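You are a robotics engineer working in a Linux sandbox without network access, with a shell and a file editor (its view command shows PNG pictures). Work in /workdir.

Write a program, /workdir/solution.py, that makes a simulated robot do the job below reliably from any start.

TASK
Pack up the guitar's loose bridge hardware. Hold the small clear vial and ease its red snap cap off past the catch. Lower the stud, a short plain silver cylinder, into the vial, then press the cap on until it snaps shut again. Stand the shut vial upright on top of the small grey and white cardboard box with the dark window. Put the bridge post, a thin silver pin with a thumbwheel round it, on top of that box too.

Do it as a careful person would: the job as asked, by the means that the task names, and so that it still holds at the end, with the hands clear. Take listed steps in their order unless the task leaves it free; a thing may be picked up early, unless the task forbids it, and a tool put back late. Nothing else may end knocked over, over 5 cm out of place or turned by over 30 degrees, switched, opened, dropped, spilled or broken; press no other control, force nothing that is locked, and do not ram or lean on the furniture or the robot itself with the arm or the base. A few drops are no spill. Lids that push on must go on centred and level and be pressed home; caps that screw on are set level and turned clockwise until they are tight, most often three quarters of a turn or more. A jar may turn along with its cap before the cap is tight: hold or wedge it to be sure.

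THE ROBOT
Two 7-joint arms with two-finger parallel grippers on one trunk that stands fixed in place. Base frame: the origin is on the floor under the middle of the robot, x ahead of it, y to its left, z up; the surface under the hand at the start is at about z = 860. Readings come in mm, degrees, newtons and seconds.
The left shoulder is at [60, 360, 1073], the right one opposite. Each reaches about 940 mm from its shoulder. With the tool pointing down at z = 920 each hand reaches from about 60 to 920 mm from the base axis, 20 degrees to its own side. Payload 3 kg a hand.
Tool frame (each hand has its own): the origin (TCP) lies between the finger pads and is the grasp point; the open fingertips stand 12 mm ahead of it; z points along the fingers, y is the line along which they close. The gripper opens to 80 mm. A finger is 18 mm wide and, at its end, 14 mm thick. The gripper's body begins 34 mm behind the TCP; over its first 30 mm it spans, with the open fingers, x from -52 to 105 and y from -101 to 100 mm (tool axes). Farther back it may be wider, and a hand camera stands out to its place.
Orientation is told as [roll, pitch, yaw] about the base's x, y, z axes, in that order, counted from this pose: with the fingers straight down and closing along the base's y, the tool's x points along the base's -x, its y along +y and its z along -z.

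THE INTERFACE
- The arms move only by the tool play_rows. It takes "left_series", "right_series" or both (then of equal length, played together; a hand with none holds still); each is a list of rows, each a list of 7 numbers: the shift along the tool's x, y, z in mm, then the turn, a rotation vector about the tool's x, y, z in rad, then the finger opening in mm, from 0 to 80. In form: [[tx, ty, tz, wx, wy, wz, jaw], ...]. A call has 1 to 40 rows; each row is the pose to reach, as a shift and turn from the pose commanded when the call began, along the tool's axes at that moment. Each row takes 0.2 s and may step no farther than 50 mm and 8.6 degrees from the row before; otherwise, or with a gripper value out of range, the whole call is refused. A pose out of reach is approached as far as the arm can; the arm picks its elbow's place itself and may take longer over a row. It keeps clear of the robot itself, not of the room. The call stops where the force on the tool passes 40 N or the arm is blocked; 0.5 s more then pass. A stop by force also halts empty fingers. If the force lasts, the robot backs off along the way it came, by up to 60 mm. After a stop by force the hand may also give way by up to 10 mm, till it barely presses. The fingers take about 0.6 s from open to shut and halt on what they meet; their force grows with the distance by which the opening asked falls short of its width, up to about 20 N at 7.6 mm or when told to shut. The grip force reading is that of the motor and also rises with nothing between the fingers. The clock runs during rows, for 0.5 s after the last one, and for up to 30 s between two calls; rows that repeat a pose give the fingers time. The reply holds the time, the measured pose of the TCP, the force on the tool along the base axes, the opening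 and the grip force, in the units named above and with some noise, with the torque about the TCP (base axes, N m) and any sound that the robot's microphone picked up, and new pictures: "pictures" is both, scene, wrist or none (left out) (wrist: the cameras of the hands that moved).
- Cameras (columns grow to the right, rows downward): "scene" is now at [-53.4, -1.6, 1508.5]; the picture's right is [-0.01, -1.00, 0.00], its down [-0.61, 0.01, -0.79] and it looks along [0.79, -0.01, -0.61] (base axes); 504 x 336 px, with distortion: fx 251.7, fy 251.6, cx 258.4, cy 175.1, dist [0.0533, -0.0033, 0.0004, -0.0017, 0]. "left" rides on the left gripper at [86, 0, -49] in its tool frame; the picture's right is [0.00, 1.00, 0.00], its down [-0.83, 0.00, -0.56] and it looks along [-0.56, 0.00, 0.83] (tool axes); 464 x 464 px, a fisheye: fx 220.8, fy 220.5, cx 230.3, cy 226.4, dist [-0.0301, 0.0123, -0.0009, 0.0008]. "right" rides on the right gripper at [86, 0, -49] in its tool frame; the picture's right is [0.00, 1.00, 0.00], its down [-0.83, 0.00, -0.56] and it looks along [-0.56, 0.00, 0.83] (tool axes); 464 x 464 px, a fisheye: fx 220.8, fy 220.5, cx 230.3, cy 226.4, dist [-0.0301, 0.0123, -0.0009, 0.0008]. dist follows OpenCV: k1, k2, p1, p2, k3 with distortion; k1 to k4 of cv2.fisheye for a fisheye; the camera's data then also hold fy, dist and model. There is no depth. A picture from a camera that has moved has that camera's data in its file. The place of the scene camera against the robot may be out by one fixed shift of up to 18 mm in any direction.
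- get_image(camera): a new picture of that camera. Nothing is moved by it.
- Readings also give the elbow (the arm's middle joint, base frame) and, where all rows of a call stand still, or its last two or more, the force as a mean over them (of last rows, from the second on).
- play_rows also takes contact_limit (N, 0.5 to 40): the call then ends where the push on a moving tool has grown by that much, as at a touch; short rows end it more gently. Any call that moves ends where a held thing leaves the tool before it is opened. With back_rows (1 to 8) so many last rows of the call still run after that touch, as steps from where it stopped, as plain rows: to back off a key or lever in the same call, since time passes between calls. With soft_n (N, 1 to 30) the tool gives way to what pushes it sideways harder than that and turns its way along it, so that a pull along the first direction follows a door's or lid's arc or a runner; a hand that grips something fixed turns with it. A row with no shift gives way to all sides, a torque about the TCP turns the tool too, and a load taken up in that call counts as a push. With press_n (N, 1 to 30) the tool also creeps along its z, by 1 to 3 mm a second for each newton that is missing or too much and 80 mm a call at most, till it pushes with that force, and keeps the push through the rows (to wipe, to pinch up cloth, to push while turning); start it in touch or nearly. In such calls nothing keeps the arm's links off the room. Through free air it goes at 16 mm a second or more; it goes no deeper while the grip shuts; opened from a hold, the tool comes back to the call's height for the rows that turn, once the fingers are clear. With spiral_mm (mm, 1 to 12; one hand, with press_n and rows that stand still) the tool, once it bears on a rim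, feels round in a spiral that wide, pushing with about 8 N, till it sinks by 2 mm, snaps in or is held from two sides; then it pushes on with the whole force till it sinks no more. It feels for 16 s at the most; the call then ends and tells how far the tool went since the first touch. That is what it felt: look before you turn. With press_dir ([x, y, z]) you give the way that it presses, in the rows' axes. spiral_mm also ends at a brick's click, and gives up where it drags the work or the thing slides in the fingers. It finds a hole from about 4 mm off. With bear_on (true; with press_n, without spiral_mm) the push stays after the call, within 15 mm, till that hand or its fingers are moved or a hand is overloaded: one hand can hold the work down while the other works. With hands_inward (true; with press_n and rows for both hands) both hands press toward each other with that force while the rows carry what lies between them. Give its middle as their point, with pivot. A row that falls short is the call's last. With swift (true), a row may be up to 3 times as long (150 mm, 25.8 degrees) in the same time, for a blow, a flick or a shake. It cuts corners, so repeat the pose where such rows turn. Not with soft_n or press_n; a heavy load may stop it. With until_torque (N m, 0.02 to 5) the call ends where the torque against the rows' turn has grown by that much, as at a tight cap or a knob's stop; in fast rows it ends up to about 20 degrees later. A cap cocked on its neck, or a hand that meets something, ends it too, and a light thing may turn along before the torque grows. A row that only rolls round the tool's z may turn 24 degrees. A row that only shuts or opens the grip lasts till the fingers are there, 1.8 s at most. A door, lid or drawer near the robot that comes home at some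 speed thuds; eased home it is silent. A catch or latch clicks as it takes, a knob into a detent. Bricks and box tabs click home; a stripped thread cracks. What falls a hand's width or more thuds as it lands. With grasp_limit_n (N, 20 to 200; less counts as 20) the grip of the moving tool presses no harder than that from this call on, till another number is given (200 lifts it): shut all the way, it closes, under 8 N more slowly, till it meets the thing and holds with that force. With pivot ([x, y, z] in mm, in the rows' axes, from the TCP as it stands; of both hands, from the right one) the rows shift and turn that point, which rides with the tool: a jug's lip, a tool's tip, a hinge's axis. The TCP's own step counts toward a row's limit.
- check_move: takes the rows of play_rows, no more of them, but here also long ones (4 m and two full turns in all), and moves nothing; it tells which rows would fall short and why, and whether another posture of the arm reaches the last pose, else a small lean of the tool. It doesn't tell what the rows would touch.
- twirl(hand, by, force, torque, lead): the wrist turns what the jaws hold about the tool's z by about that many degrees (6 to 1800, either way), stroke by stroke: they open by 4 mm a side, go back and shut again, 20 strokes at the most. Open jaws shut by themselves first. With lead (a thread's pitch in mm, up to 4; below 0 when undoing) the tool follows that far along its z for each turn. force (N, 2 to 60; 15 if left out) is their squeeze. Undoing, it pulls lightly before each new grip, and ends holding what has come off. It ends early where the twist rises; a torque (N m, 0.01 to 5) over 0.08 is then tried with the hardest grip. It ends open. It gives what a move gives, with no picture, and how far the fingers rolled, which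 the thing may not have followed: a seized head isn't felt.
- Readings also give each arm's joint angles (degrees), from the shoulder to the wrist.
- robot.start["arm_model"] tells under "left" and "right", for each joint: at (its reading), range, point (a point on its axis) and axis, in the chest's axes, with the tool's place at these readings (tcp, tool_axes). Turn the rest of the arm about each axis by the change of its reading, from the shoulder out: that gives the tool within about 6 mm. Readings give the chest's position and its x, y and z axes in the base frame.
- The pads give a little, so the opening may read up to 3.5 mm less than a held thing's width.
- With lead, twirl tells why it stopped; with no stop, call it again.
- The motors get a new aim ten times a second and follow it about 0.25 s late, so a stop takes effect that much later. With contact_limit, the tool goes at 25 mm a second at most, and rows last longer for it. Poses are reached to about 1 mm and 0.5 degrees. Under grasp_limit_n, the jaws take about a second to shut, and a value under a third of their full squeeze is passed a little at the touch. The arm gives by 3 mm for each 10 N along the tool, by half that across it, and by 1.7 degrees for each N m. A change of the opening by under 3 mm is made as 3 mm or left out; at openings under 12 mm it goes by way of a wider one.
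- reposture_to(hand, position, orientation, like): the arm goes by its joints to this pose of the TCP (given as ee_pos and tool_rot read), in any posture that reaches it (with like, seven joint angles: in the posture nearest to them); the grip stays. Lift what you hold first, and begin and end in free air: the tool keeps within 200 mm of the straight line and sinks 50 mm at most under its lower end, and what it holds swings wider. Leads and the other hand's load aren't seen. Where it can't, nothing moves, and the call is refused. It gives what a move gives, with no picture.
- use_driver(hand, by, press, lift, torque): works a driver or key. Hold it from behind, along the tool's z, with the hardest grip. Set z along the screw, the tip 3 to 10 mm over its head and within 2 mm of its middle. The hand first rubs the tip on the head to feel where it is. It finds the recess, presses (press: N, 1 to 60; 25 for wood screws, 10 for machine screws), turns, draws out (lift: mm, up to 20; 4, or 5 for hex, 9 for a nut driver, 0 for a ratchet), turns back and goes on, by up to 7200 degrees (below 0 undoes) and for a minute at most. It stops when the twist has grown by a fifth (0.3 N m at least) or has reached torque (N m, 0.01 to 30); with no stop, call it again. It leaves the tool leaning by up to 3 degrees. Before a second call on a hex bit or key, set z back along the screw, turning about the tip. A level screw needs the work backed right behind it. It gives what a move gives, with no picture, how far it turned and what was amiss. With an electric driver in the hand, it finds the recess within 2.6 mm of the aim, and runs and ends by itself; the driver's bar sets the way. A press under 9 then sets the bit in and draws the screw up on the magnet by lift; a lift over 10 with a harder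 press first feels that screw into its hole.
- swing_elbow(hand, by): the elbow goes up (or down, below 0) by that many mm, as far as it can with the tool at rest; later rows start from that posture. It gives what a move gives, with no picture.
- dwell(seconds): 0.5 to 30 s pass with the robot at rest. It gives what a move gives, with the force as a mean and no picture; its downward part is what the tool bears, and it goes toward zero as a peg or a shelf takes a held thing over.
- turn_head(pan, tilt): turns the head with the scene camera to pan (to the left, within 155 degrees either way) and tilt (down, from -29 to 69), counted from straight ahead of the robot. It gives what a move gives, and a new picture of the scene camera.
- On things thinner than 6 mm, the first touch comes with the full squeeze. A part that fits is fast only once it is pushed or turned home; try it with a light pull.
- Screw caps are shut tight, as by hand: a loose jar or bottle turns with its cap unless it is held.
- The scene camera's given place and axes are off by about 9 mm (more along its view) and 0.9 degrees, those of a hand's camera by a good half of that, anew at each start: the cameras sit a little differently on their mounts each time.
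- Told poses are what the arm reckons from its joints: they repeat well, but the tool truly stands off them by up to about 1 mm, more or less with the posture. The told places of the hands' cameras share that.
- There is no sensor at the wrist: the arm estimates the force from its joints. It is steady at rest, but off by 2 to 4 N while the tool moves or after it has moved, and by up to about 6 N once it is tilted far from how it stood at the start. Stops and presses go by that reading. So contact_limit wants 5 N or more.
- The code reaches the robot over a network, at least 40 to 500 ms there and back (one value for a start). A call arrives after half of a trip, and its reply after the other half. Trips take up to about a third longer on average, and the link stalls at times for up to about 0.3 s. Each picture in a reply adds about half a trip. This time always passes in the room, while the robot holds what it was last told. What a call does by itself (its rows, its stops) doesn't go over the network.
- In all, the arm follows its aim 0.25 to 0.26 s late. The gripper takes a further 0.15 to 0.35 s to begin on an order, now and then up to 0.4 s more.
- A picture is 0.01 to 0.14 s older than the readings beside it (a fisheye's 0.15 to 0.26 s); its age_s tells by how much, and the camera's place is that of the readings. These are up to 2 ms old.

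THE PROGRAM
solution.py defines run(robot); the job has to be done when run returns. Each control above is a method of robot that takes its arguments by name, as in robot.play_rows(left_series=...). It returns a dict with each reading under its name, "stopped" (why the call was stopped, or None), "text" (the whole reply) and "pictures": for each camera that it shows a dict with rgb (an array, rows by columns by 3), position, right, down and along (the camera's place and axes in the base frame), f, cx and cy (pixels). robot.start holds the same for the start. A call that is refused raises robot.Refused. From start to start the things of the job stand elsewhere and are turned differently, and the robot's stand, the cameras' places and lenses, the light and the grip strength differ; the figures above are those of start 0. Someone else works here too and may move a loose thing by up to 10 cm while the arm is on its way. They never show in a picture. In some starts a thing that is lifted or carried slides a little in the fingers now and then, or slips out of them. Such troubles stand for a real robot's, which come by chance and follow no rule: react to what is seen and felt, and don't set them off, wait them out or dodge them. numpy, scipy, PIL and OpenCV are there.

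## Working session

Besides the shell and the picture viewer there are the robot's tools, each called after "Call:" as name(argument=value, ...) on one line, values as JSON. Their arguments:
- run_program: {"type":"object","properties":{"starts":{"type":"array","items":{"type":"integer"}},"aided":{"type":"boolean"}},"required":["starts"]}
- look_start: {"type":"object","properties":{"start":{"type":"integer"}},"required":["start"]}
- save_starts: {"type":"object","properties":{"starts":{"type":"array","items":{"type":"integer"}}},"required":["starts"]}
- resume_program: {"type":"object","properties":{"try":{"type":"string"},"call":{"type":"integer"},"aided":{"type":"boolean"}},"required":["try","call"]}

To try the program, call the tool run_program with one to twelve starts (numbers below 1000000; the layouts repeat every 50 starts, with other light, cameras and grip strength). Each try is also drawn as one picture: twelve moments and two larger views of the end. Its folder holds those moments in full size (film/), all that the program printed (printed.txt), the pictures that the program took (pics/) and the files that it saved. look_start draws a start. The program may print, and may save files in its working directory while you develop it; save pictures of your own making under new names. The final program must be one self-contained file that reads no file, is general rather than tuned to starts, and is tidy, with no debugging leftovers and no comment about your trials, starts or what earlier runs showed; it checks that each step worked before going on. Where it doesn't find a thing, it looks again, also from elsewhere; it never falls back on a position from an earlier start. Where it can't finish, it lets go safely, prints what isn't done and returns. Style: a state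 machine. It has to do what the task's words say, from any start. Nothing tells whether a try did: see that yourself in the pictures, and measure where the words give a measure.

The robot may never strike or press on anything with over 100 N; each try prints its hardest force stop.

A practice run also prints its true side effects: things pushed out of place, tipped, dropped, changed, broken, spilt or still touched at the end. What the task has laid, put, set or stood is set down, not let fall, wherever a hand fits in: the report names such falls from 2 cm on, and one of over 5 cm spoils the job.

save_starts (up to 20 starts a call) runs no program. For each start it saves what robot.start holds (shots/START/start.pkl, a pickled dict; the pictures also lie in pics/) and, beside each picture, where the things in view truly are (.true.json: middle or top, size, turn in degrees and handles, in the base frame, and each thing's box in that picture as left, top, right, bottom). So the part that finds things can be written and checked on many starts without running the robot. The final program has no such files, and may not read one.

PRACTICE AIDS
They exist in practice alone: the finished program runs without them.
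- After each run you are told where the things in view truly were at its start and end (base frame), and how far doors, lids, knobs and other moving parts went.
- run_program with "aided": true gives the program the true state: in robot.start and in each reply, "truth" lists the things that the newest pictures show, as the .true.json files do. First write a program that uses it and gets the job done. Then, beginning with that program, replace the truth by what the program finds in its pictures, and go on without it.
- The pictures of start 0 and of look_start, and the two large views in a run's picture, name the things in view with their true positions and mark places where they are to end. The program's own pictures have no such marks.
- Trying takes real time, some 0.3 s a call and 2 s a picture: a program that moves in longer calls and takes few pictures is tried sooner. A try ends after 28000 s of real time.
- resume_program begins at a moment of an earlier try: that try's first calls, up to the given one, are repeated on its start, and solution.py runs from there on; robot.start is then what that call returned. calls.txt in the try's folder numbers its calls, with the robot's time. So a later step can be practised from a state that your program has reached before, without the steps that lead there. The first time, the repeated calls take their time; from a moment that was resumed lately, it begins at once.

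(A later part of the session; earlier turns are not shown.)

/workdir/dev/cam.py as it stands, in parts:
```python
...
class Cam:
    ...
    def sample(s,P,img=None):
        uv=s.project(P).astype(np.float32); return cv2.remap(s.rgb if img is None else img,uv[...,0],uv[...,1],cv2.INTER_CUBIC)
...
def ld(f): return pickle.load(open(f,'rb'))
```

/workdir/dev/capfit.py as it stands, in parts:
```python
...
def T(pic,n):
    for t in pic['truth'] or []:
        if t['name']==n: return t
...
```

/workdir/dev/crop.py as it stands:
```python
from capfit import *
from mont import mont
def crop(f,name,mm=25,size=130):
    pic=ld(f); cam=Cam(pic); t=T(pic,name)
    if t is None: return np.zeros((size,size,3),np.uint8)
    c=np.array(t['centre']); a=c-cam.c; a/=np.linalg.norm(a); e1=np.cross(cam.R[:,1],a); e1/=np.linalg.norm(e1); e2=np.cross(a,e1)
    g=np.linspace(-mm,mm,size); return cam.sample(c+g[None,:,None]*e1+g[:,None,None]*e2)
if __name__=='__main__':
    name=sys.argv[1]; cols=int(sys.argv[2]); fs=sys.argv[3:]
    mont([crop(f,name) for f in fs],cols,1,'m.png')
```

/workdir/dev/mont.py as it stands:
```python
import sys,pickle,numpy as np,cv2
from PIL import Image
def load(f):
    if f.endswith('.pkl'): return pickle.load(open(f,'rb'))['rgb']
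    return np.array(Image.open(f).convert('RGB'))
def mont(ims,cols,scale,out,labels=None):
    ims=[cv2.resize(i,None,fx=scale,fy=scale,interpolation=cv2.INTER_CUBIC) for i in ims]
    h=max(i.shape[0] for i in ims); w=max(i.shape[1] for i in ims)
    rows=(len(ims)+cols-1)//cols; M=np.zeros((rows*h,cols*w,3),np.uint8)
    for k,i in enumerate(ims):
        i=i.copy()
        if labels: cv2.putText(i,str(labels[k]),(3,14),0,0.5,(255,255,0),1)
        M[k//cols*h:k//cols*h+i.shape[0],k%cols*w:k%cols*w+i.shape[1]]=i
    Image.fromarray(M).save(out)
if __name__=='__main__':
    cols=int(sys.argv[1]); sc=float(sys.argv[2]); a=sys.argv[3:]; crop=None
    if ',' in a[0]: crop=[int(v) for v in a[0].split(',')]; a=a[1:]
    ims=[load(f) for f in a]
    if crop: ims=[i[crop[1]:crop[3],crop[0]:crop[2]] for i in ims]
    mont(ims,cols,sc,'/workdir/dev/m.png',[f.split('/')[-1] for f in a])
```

View /workdir/dev/m2.png

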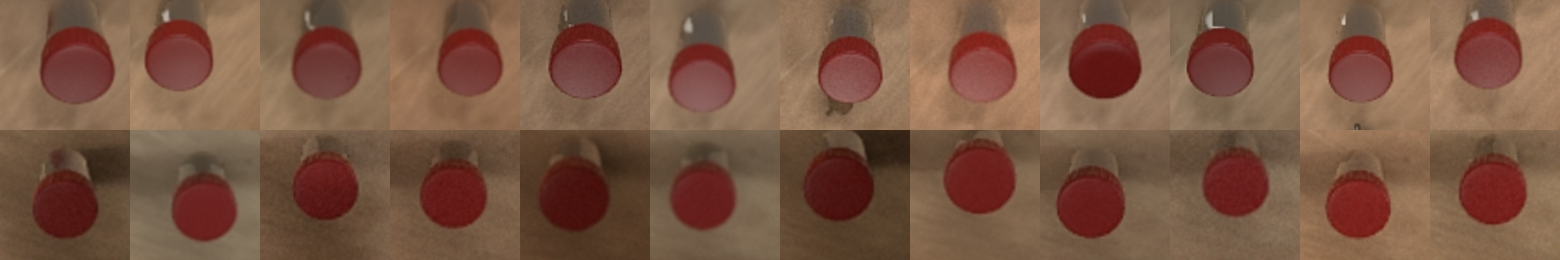

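View /workdir/dev/m.png

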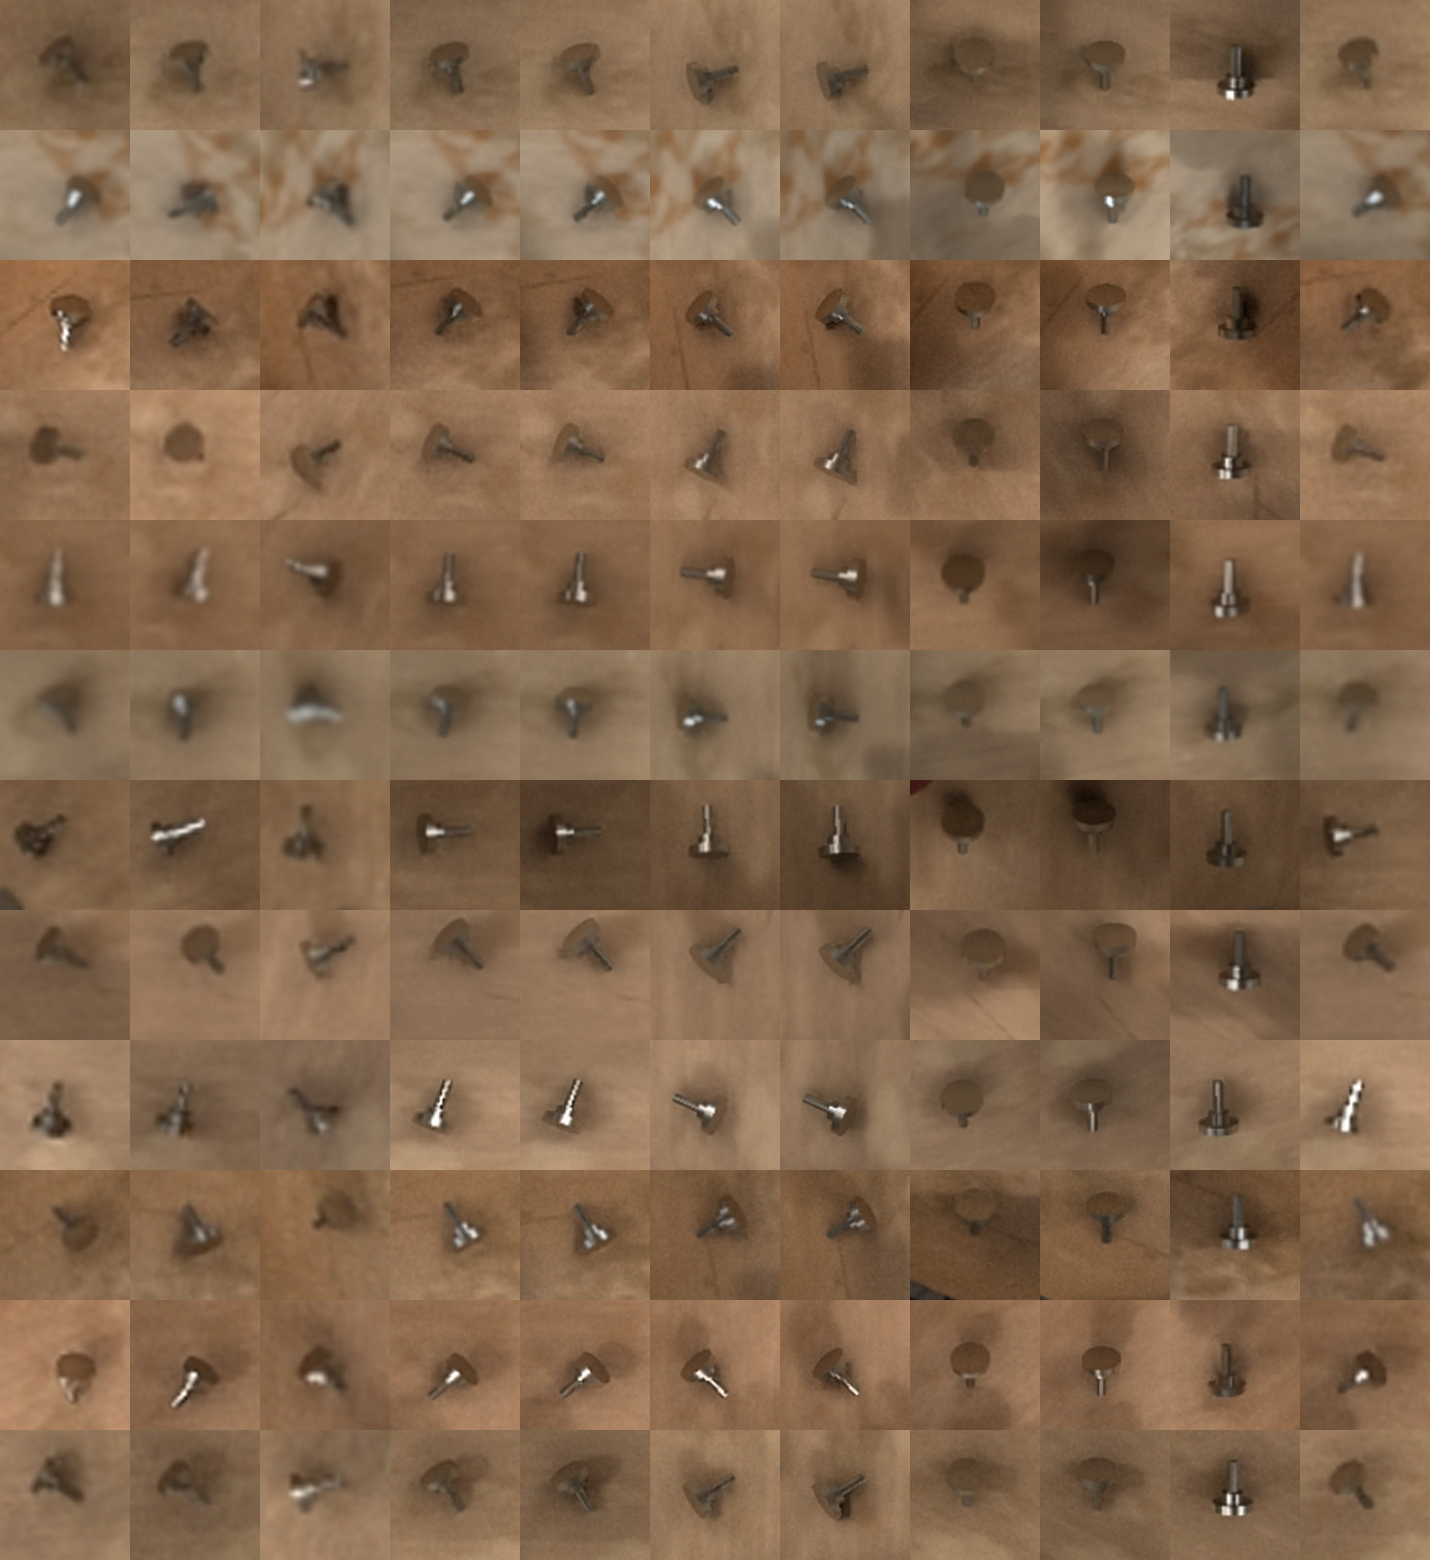

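```bash
cd /workdir/dev; cat > t1.py <<'E'
from capfit import *
for s in (7,8,12,15):
  for hand in ('left','right'):
    P=[];W=[]
    for f in sorted(glob.glob(f'../runs/009_start{s}/*.pkl')):
        pic=ld(f)
        if pic['hand']!=hand: continue
        cam=Cam(pic); P.append(pic['R'].T@(cam.c-pic['p'])); W.append((pic['R'].T@cam.R).ravel())
    print(s,hand,np.mean(P,0),np.std(P,0),np.round(np.mean(W,0),4).tolist(),np.degrees(np.std(W,0)).max().round(2))
print({k:v for k,v in pic.items() if k not in('rgb','truth')})
E
python3 t1.py
cat > t2.py <<'E'
from capfit import *
from mont import mont
ba=ld('capba.pkl'); ims=[]
def tcam(pic,x):
    c=Cam(pic); c.c=np.array([86,0,-49.])+x[:3]; c.R=Rot.from_rotvec(np.radians(x[3:6])).as_matrix()@np.array([[0,1,0],[-.826,0,-.563],[-.563,0,.826]]).T; return c
if __name__=='__main__':
  for hand,tags in (('right',['15','16','17','18']),('left',['03','04','05','06'])):
   for tag in tags[:3]:
    A=[]
    for s in range(7,19):
        pic=ld(glob.glob(f'../runs/009_start{s}/{tag}*.pkl')[0]); c=tcam(pic,ba[s,hand]); g=pic['gap']/2
        y,z=np.meshgrid(np.arange(-5,25,.1),np.arange(20,-35,-.1))
        im=np.hstack([c.sample(np.stack([9+0*y,-(g+y),z],-1))[:,::-1],c.sample(np.stack([9+0*y,g+y,z],-1))]); A.append(im.astype(float))
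    im=np.mean(A,0).astype(np.uint8)
    for k in range(0,550,50): im[k,::6]=(0,255,0)
    for k in range(0,600,50): im[::6,k]=(0,255,0)
    ims.append(im)
  mont(ims,3,0.9,'m.png')
E
python3 t2.py
```

```text
7 left [ 86.13  -0.2  -48.72] [0.46 0.32 0.17] [0.0007, -0.827, -0.5623, 1.0, 0.0007, 0.0001, 0.0004, -0.5623, 0.827] 0.04
7 right [ 85.96  -0.34 -49.26] [0.42 0.55 0.16] [-0.0, -0.8267, -0.5626, 1.0, 0.0001, -0.0001, 0.0001, -0.5626, 0.8267] 0.04
8 left [ 86.22  -0.23 -48.71] [0.4  0.32 0.16] [0.0004, -0.827, -0.5622, 1.0, 0.0005, 0.0001, 0.0001, -0.5622, 0.827] 0.04
8 right [ 86.19  -0.37 -49.33] [0.53 0.57 0.21] [0.0005, -0.8269, -0.5623, 1.0, 0.0002, 0.0004, -0.0002, -0.5623, 0.8269] 0.04
12 left [ 86.34   0.18 -48.7 ] [0.48 0.61 0.15] [-0.0004, -0.827, -0.5622, 1.0, -0.0005, 0.0001, -0.0004, -0.5622, 0.827] 0.05
12 right [ 86.55  -0.01 -49.43] [0.82 0.62 0.12] [-0.0003, -0.8269, -0.5624, 1.0, -0.0001, -0.0003, 0.0002, -0.5624, 0.8269] 0.04
15 left [ 86.15  -0.24 -48.7 ] [0.49 0.47 0.13] [-0.0001, -0.8269, -0.5624, 1.0, -0.0005, 0.0006, -0.0008, -0.5624, 0.8269] 0.06
15 right [ 85.9   -0.52 -49.34] [0.59 0.75 0.11] [-0.0003, -0.8272, -0.5619, 1.0, -0.0, -0.0004, 0.0003, -0.562, 0.8272] 0.05
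{'position': array([ 807.9, -285.4, 1049.9]), 'right': array([-0.93, -0.38, -0.  ]), 'down': array([-0.32,  0.76,  0.56]), 'along': array([-0.21,  0.52, -0.83]), 'f': 220.8, 'cx': 230.3, 'cy': 226.4, 'fy': 220.5, 'dist': array([-0.03,  0.01, -0.  ,  0.  ]), 'model': 'fisheye', 'age_s': 0.218, 'p': array([ 775.3, -206.8, 1000.3]), 'R': array([[ 0.38, -0.93,  0.  ],
       [-0.93, -0.38, -0.  ],
       [ 0.  , -0.  , -1.  ]]), 'gap': 45.0, 'hand': 'right'}
```

View /workdir/dev/m.png

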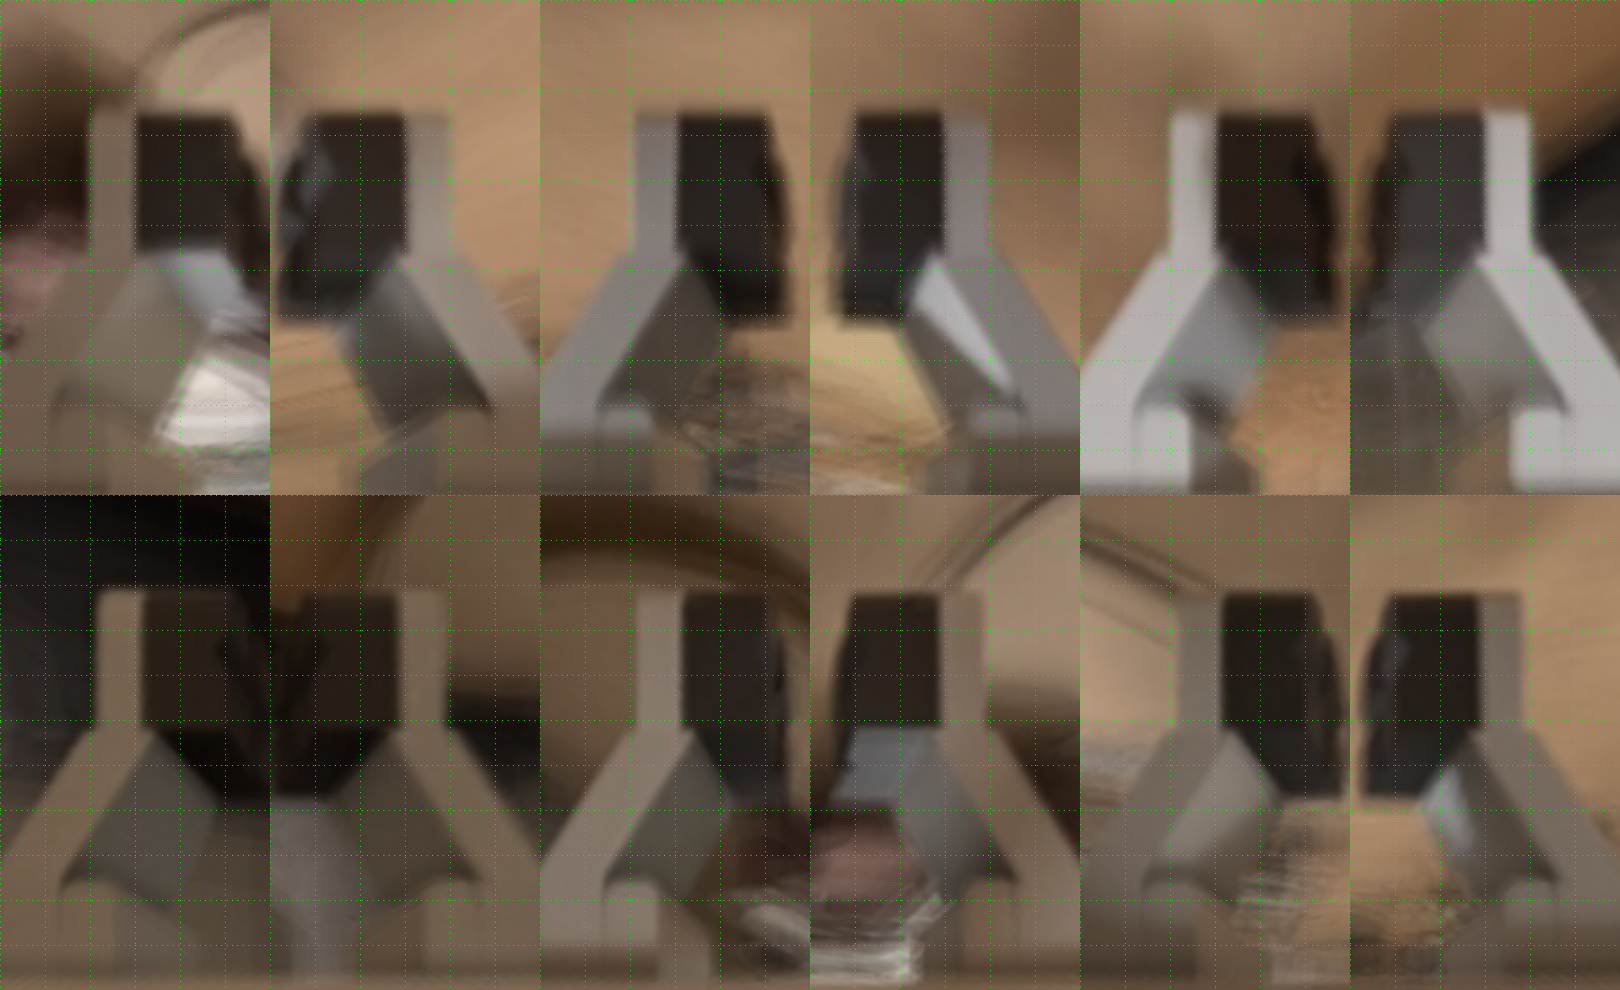

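```bash
cd /workdir/dev; cat > per.py <<'E'
import math
import cv2
import numpy as np
from scipy.optimize import least_squares
from scipy.spatial.transform import Rotation

BENCH = 860.0
UP = np.array([0.0, 0.0, 1.0])
MOUNT = np.array([86.0, 0.0, -49.0])      # a hand camera's nominal place in the tool frame
PAD_SIDE, PAD_THICK, PAD_TIP = 9.0, 10.0, 8.4   # the pad's corner that this camera sees


def unit(v):
    v = np.asarray(v, float)
    return v / np.linalg.norm(v, axis=-1, keepdims=True)


class View:
    """A picture of a hand camera, with the tool's pose and the camera's place on the tool."""

    def __init__(self, picture, tcp, axes, gap, mount):
        self.rgb = picture["rgb"].astype(np.float32)
        self.tcp, self.tool, self.gap = tcp, axes, gap
        self.axes = np.column_stack([picture["right"], picture["down"], picture["along"]])
        self.focal = np.array([picture["f"], picture["fy"]])
        self.centre = np.array([picture["cx"], picture["cy"]])
        self.dist = np.array(picture["dist"], float)
        self.set_mount(mount)

    def set_mount(self, mount):
        self.eye = self.tcp + self.tool @ mount

    def stretch(self, angle):
        a, k = angle * angle, self.dist
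        return 1 + a * (k[0] + a * (k[1] + a * (k[2] + a * k[3])))

    def project(self, points):
        q = (points - self.eye) @ self.axes
        radius = np.hypot(q[..., 0], q[..., 1]) + 1e-9
        angle = np.arctan2(radius, q[..., 2])
        return q[..., :2] * (angle * self.stretch(angle) / radius)[..., None] * self.focal + self.centre

    def ray(self, pixels):
        q = (pixels - self.centre) / self.focal
        radius = np.hypot(q[..., 0], q[..., 1]) + 1e-9
        angle = radius
        for _ in range(6):
            angle = radius / self.stretch(angle)
        local = np.concatenate([q * (np.sin(angle) / radius)[..., None], np.cos(angle)[..., None]], -1)
        return local @ self.axes.T

    def sample(self, points, image=None):
        """The picture's colours at a 2-D array of points in the room."""
        pixels = self.project(points).astype(np.float32)
        return cv2.remap(self.rgb if image is None else image, pixels, None, cv2.INTER_LINEAR)


def mount_from_fingers(views):
    """The camera's true place in the tool frame, from where the two pads' corners appear."""
    step = 0.2
    y, z = np.meshgrid(np.arange(-12, 34, step), np.arange(-22, 30, step))
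    n = lambda mm: int(round(mm / step))
    scores = []
    for side in (-1, 1):
        score = 0
        for view in views:
            view.set_mount(MOUNT)
            local = np.stack([np.full_like(y, PAD_SIDE), side * (view.gap / 2 + y), z], -1)
            light = np.log(view.sample(view.tcp + local @ view.tool.T).mean(-1) + 30)
            dz, dy = np.gradient(cv2.GaussianBlur(light, (0, 0), 2), step)
            dy, dz = np.tanh(dy), np.tanh(dz)
            flank = cv2.blur(dy, (1, n(13)), anchor=(0, n(13) - 1))
            pad_end = cv2.blur(dz, (n(8), 1), anchor=(n(8) - 1, 0))
            finger_end = cv2.blur(abs(dz), (n(5), 1), anchor=(0, 0))
            score = score + np.maximum(flank, 0) * np.maximum(pad_end + 0.5 * finger_end, 0)
        scores.append(cv2.GaussianBlur(score / len(views), (0, 0), 1))
    row = np.argmax(np.sqrt(scores[0].max(1) * scores[1].max(1)))
    corners = []
    for score in scores:
        top = max(row - n(1.5), 0)
        i, j = np.unravel_index(np.argmax(score[top:row + n(1.5)]), (row + n(1.5) - top, score.shape[1]))
        corners.append((y[0, j], z[top + i, 0], score[top + i, j]))
    (ya, za, qa), (yb, zb, qb) = corners
    half = views[0].gap / 2
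    scale = (half + PAD_THICK) / (half + (ya + yb) / 2)
    mount = np.array([PAD_SIDE + (MOUNT[0] - PAD_SIDE) * scale, -(yb - ya) / 2 * scale,
                      PAD_TIP - ((za + zb) / 2 - MOUNT[2]) * scale])
    return mount, min(qa, qb)
E
cat > dv.py <<'E'
import glob,sys,pickle,time
import numpy as np,cv2
import per
from per import *
from mont import mont
np.set_printoptions(suppress=True,linewidth=200,precision=2)
def ld(f): return pickle.load(open(f,'rb'))
def T(pic,n):
    for t in pic.get('truth') or []:
        if t['name']==n: return t
def V(f,mount=MOUNT):
    pic=ld(f); v=View(pic,pic['p'],pic['R'],pic['gap'],mount); v.pic=pic; v.f=f; return v
def G(run,s,pat): return sorted(glob.glob(f'../runs/{run}_start{s}/{pat}.pkl'))
E
cat > t3.py <<'E'
from dv import *
ba=ld('capba.pkl'); M={}
for s in range(7,19):
    print(s,'L ba',ba[s,'left'][:3]+[86.15,-.2,-48.7],end=' ')
    for pat in ('0[012]*','0[789]*','04*'):
        m,q=mount_from_fingers([V(f) for f in G('009',s,pat)]); print(m-ba[s,'left'][:3]-[86.15,-.2,-48.7],round(q,2),end='  ')
        if pat=='0[012]*': M[s,'left']=m
    print('| R',end=' ')
    for pat in ('2[012]*','[12][793]*'):
        vs=[V(f) for f in G('009',s,pat)]; vs=[v for v in vs if v.pic['hand']=='right']
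        m,q=mount_from_fingers(vs); print(m-ba[s,'right'][:3]-[86.15,-.3,-49.3],round(q,2),end='  ')
        M[s,'right']=m
    print()
for s in range(1,7):
    for h,p in (('left','*calL*'),('right','*calR*')):
        m,q=mount_from_fingers([V(f) for f in G('008',s,p)]); M[s,h]=m; print(s,h,m,q,[mount_from_fingers([V(f)])[0]-m for f in G('008',s,p)])
pickle.dump(M,open('mounts.pkl','wb'))
E
python3 t3.py
```

```text
7 L ba [ 89.75  -0.62 -49.13] [ 2.58  0.4  -3.62] 0.25  [ 3.68  0.4  -4.42] 0.27  [ 4.05  0.51 -4.59] 0.18  | R [0.69 0.13 0.81] 0.12  [0.24 0.16 1.12] 0.24  
8 L ba [ 89.51  -3.85 -49.93] [ 2.29 -0.55 -1.89] 0.22  [ 3.9  -0.75 -2.95] 0.25  [ 3.9  -0.75 -2.85] 0.13  | R [ 1.18  0.11 -0.53] 0.15  [ 0.68  0.08 -0.23] 0.22  
9 L ba [ 84.38  -0.99 -54.51] [-0.18 -0.57 -0.28] 0.21  [ 1.01 -0.6  -1.38] 0.3  [ 1.01 -0.6  -1.28] 0.11  | R [ 0.31 -0.65  1.41] 0.08  [-0.33 -0.63  2.  ] 0.18  
10 L ba [ 84.58   0.63 -49.92] [ 1.57  0.47 -1.  ] 0.21  [ 2.36  0.48 -1.6 ] 0.19  [ 2.67  0.59 -1.74] 0.12  | R [ 2.22  0.19 -0.66] 0.1  [ 1.37  0.25 -0.3 ] 0.12  
11 L ba [ 83.83   2.63 -42.68] [ 0.96 -0.46 -1.68] 0.14  [ 2.48 -0.32 -2.74] 0.14  [ 2.48 -0.32 -2.74] 0.21  | R [0.81 0.19 0.23] 0.17  [0.01 0.1  0.73] 0.32  
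12 L ba [ 87.35   3.78 -50.62] [ 1.69  0.06 -2.42] 0.14  [ 3.22  0.03 -3.59] 0.17  [ 2.88  0.12 -3.22] 0.09  | R [-0.4   0.    1.86] 0.1  [-0.75 -0.01  2.09] 0.2  
13 L ba [ 81.12   3.04 -45.21] [ 0.94  0.85 -1.61] 0.22  [ 1.63  0.69 -2.13] 0.27  [ 1.91  0.61 -2.25] 0.17  | R [-0.17  0.3   1.67] 0.18  [-0.75  0.31  1.89] 0.28  
14 L ba [ 76.67  -2.62 -44.34] [0.96 0.39 0.32] 0.23  [ 1.81  0.36 -0.41] 0.24  [ 1.56  0.46 -0.04] 0.14  | R [ 0.86 -0.05  1.33] 0.11  [ 0.34 -0.13  1.5 ] 0.2  
15 L ba [ 86.33   5.71 -45.27] [ 1.41 -0.29 -1.74] 0.29  [ 2.55 -0.01 -2.76] 0.28  [ 2.55 -0.01 -2.65] 0.28  | R [ 1.94  0.49 -1.36] 0.14  [ 1.69  0.49 -1.27] 0.25  
16 L ba [ 83.12  -0.75 -51.41] [ 1.82 -0.34 -2.81] 0.18  [ 2.88 -0.25 -3.89] 0.21  [ 2.58 -0.15 -3.34] 0.07  | R [ 1.05  0.15 -0.6 ] 0.18  [ 0.69  0.02 -0.43] 0.3  
17 L ba [ 91.78   1.94 -51.75] [ 0.74  0.13 -1.56] 0.27  [ 2.03  0.16 -2.4 ] 0.34  [ 1.65  0.26 -2.46] 0.21  | R [-0.28  0.35  0.29] 0.15  [-0.94  0.23  0.68] 0.29  
18 L ba [ 83.2    1.53 -47.47] [ 1.44  0.54 -2.29] 0.24  [ 2.8   0.27 -3.43] 0.27  [ 2.5   0.57 -3.1 ] 0.17  | R [0.71 0.8  0.44] 0.14  [-0.16  0.67  1.15] 0.18  
1 left [ 90.74   3.93 -53.17] 0.18621875 [array([-0.17, -0.11,  0.24]), array([-0.17, -0.11,  0.13]), array([ 0.  ,  0.  , -0.21]), array([-0.35,  0.19,  0.15])]
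1 right [ 83.76  -0.87 -45.87] 0.1112681 [array([ 0.15, -0.1 , -0.01]), array([ 0.15, -0.1 ,  0.09]), array([0., 0., 0.]), array([ 7.85,  5.17, -5.81])]
2 left [ 90.23   1.69 -47.4 ] 0.22142042 [array([-0.17, -0.11,  0.22]), array([ 0.  , -0.21, -0.21]), array([ 0.  , -0.21,  0.11]), array([ 0.  ,  0.  , -0.11])]
2 right [ 88.06   8.32 -53.31] 0.20648816 [array([0. , 0. , 0.1]), array([0. , 0. , 0.1]), array([0., 0., 0.]), array([ 0.  ,  0.  , -0.21])]
3 left [ 94.57  -1.78 -53.05] 0.27270505 [array([ 0.  ,  0.  , -0.11]), array([ 0.  ,  0.22, -0.11]), array([ 0.  , -0.22,  0.22]), array([ 0.  ,  0.22, -0.11])]
3 right [ 85.69  -0.6  -50.36] 0.20228519 [array([0. , 0. , 0.1]), array([ 0.15, -0.1 , -0.72]), array([0., 0., 0.]), array([ 0.15, -0.1 ,  0.08])]
4 left [ 85.54   0.89 -49.35] 0.27829015 [array([-0.15, -0.1 ,  0.11]), array([ 0. ,  0. , -0.1]), array([0. , 0. , 0.1]), array([-0.15,  0.1 ,  0.31])]
4 right [ 78.74  -5.62 -45.67] 0.16021208 [array([0., 0., 0.]), array([ 0.13, -0.1 , -0.91]), array([0., 0., 0.]), array([ 7.57,  4.81, -6.07])]
5 left [ 86.62   0.81 -46.94] 0.2139664 [array([-0.31, -0.2 ,  0.02]), array([ 0. , -0.2, -0.1]), array([-0.31, -0.  ,  0.22]), array([0. , 0.4, 0.1])]
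5 right [ 89.88   2.73 -52.73] 0.2442303 [array([0.17, 0.11, 0.08]), array([ 0.17, -0.1 , -0.13]), array([0., 0., 0.]), array([ 0.  ,  0.21, -0.21])]
6 left [ 81.37  -0.   -47.71] 0.23062417 [array([ 0.  ,  0.  , -0.19]), array([ 0.14, -0.09, -0.29]), array([ 0.14, -0.09,  0.08]), array([ 0.  ,  0.  , -0.19])]
6 right [ 87.41  -1.12 -58.2 ] 0.2115419 [array([0. , 0. , 0.2]), array([ 0.16, -0.1 ,  0.17]), array([ 0. ,  0. , -0.1]), array([ 0.  , -0.2 , -0.31])]
```

```bash
cd /workdir/dev; python3 crop.py 'tailpiece stud' 12 ../runs/009_start{7..18}/19*.pkl ../runs/009_start{7..18}/20*.pkl ../runs/009_start{7..18}/21*.pkl ../runs/009_start{7..18}/22*.pkl  ../runs/009_start{7..18}/23*.pkl; cp m.png m2.png; python3 mont.py 3 1.1 ../runs/009_start{8,12}/{19,21,23}*.pkl
```

```text
(no output)
```

View /workdir/dev/m2.png

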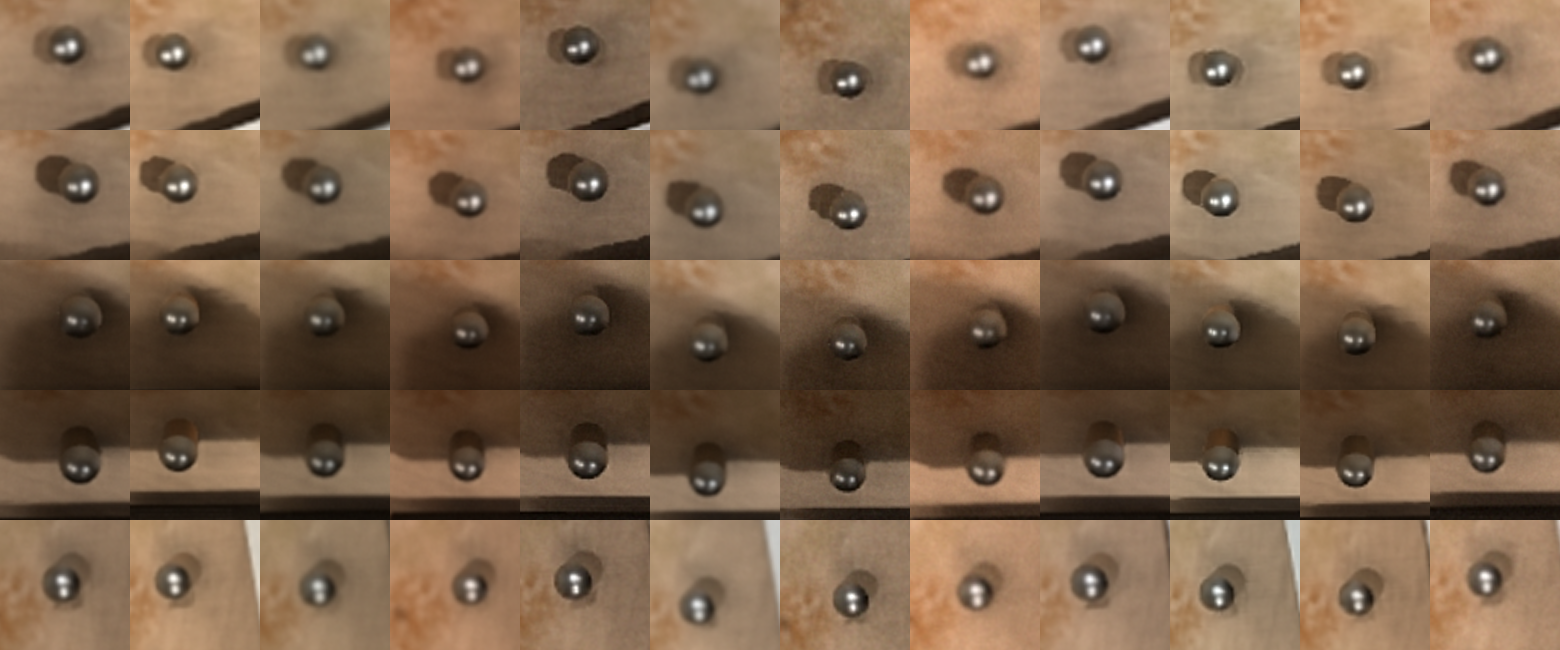

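View /workdir/dev/m.png

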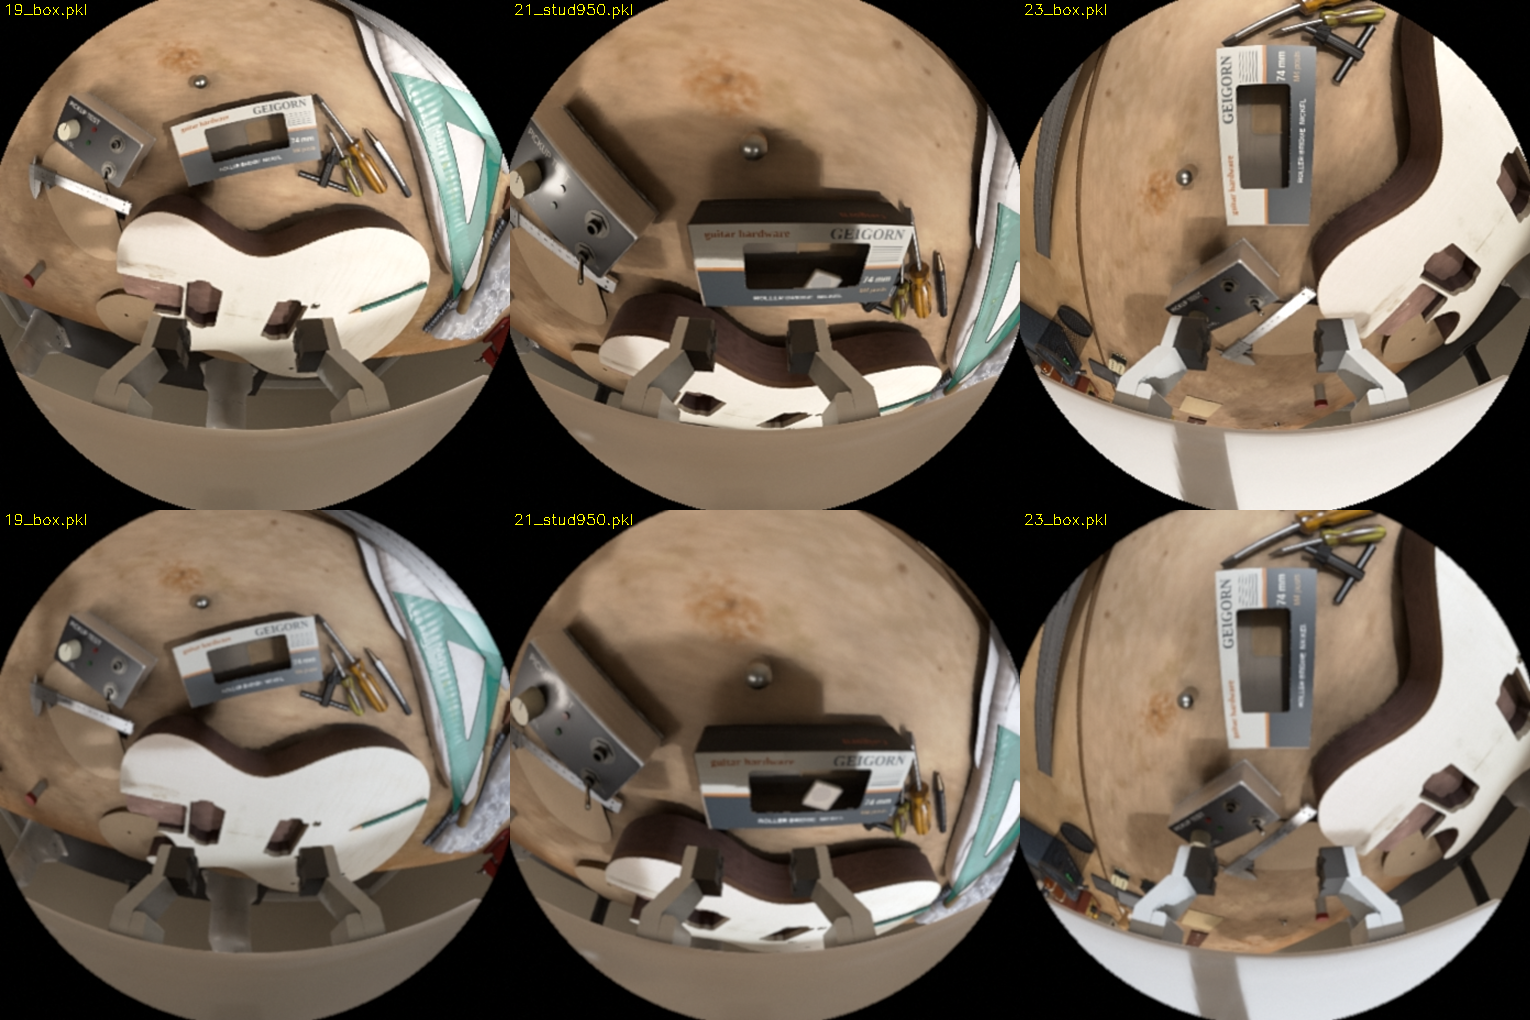

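```bash
cd /workdir/dev; cat > t4.py <<'E'
from dv import *
M=ld('mounts.pkl'); ims=[]
def grid(c,half,step,z):
    g=np.arange(-half,half+1e-6,step); X,Y=np.meshgrid(c[0]+g,c[1]+g); return np.stack([X,Y,np.full_like(X,z)],-1)
def med(a,k):
    lo,hi=a.min(),a.max(); return cv2.medianBlur(((a-lo)/(hi-lo)*255).astype(np.uint8),k).astype(np.float32)/255*(hi-lo)+lo
for s in (8,9,12,14):
    A=[];B=[]
    for f in G('009',s,'0[012]*'):
        v=V(f,M[s,'left']); P=grid([530,300],200,1,867); im=cv2.GaussianBlur(v.sample(P),(0,0),1)
        L=np.log(im+10); ch=L[...,0]-L[...,2]; lum=L.mean(-1)
        A.append((med(ch,41)-ch)); B.append(lum-med(lum,41))
    ims+=[im.clip(0,255).astype(np.uint8)]+[np.dstack([(128+400*a).clip(0,255).astype(np.uint8)]*3) for a in (A[2],np.median(A,0),np.median(B,0)*0.7)]
mont(ims,4,1,'m.png')
E
python3 t4.py
```

```text
(no output)
```

View /workdir/dev/m.png

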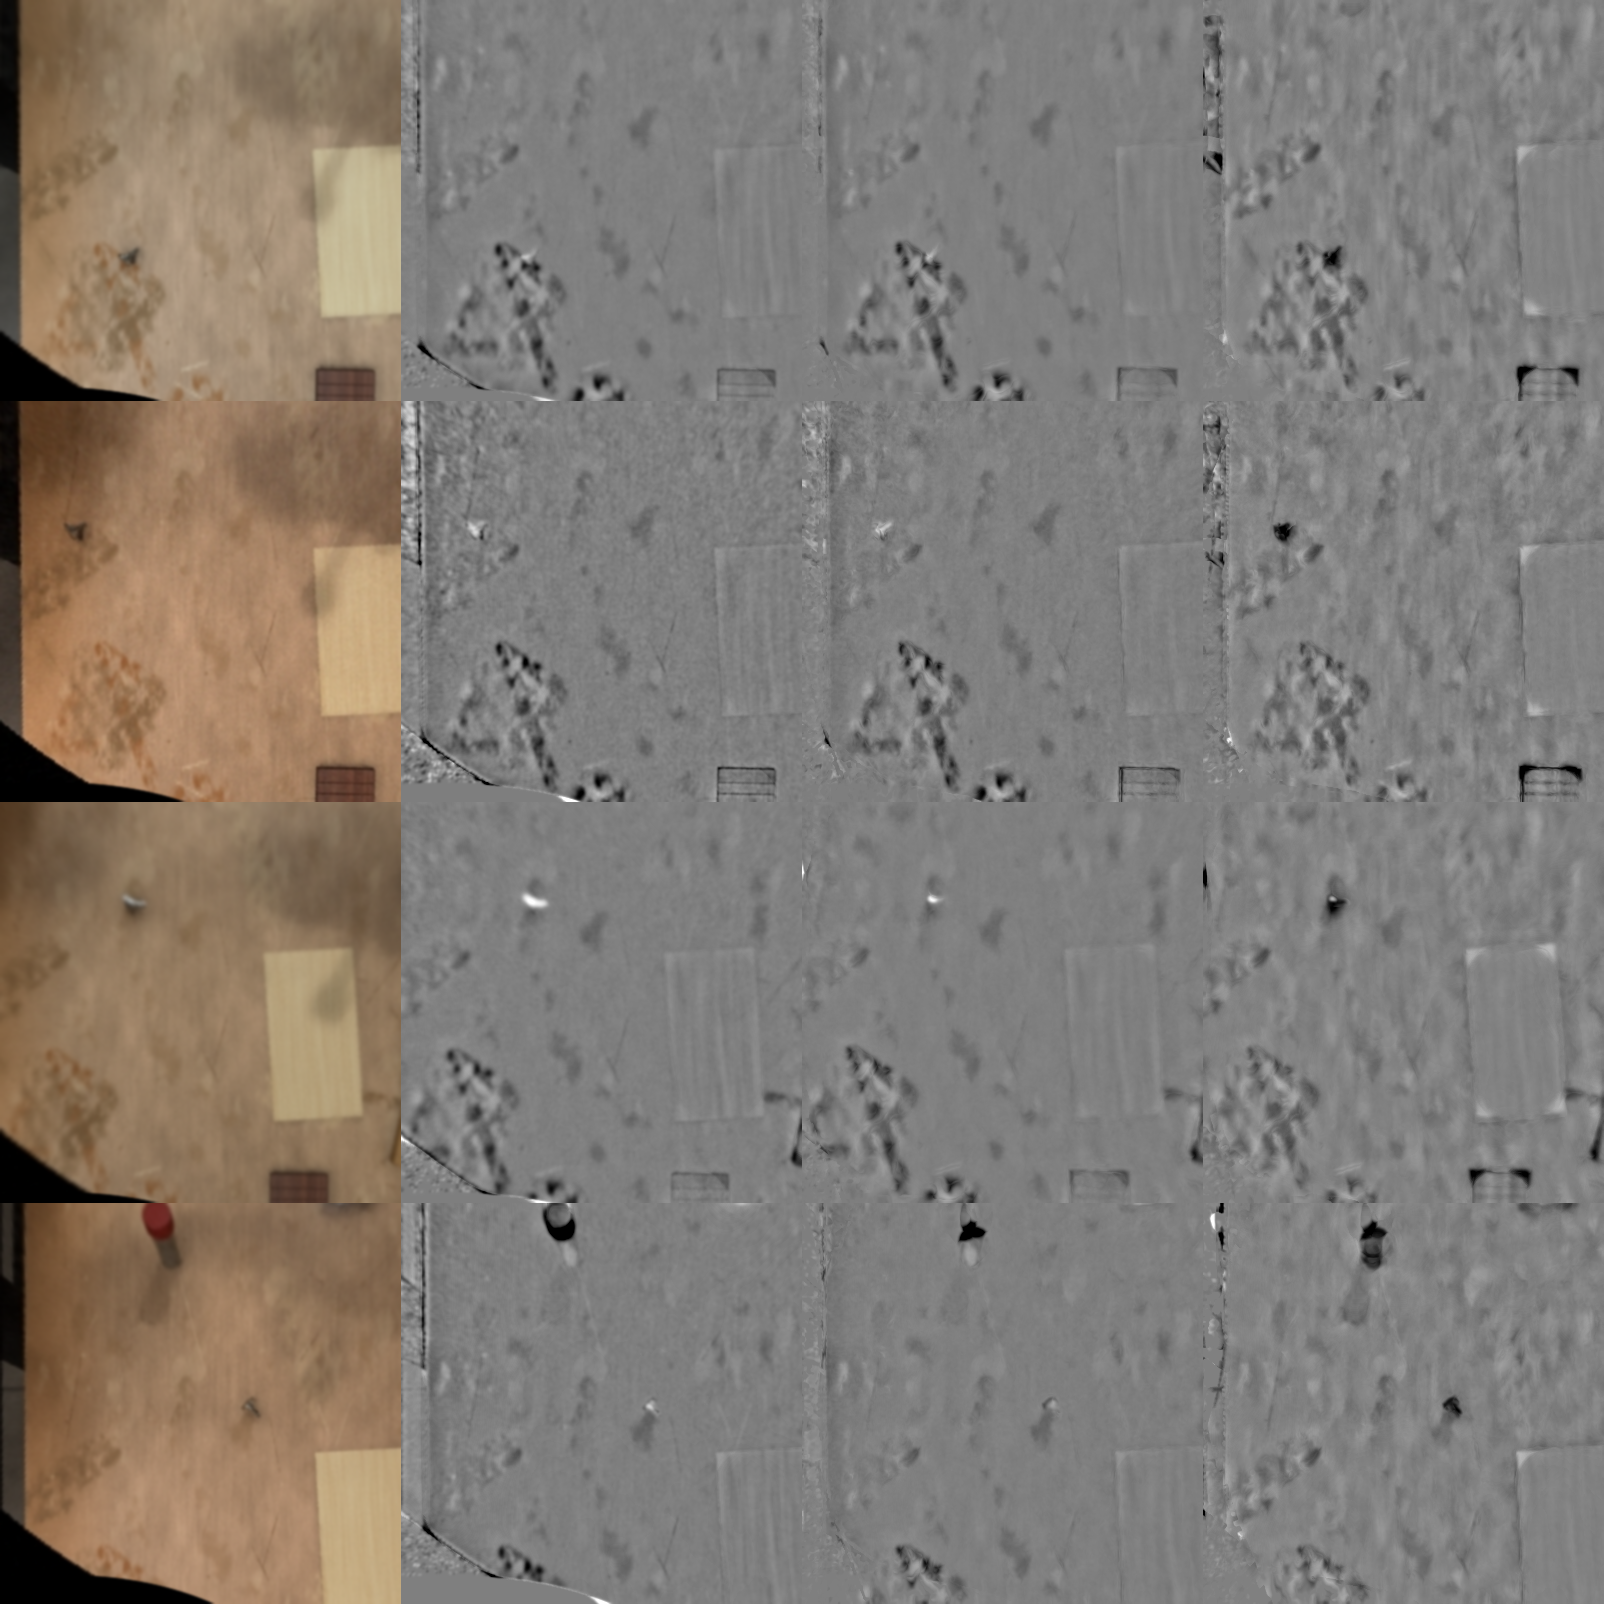

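```bash
cd /workdir/dev; cat > t5.py <<'E'
from dv import *
M=ld('mounts.pkl'); ims=[]
for s in (7,9,11,13,15,18):
    for f in G('009',s,'1[013]*'):
        v=V(f,M[s,'left']); t=T(v.pic,'bridge post'); c=np.array(t['centre']); c[2]=867.3; a=np.radians(t['yaw']); u=np.array([np.cos(a),np.sin(a),0]); w=np.cross(UP,u)
        X,Y=np.meshgrid(np.arange(-20,20,.1),np.arange(-15,15,.1)); pix=v.project(c+X[...,None]*u+Y[...,None]*w).astype(np.float32)
        im=cv2.remap(v.rgb,pix,None,cv2.INTER_CUBIC); im=(im*120/np.median(im[...,0])).clip(0,255).astype(np.uint8)
        im[::50,::5]=(0,255,0); im[::5,::50]=(0,255,0); ims.append(im)
        d=(c-v.eye); print(s,f[-14:],'ray slope',(np.array([d@u,d@w])/-d[2]))
mont(ims,3,1,'m.png')
E
python3 t5.py
```

```text
7 10_post930.pkl ray slope [-0.04 -0.2 ]
7 11_postpre.pkl ray slope [0.74 0.  ]
7 13_postpre.pkl ray slope [-0.74 -0.01]
9 10_post930.pkl ray slope [ 0.09 -0.08]
9 11_postpre.pkl ray slope [0.65 0.01]
9 13_postpre.pkl ray slope [-0.66 -0.01]
11 10_post930.pkl ray slope [0.   0.14]
11 11_postpre.pkl ray slope [ 0.72 -0.02]
11 13_postpre.pkl ray slope [-0.73  0.02]
13 10_post930.pkl ray slope [-0.11  0.04]
13 11_postpre.pkl ray slope [ 0.69 -0.03]
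13 13_postpre.pkl ray slope [-0.69  0.03]
15 10_post930.pkl ray slope [-0.01  0.17]
15 11_postpre.pkl ray slope [ 0.73 -0.04]
15 13_postpre.pkl ray slope [-0.73  0.05]
18 10_post930.pkl ray slope [-0.08 -0.1 ]
18 11_postpre.pkl ray slope [ 0.69 -0.02]
18 13_postpre.pkl ray slope [-0.69  0.02]
```

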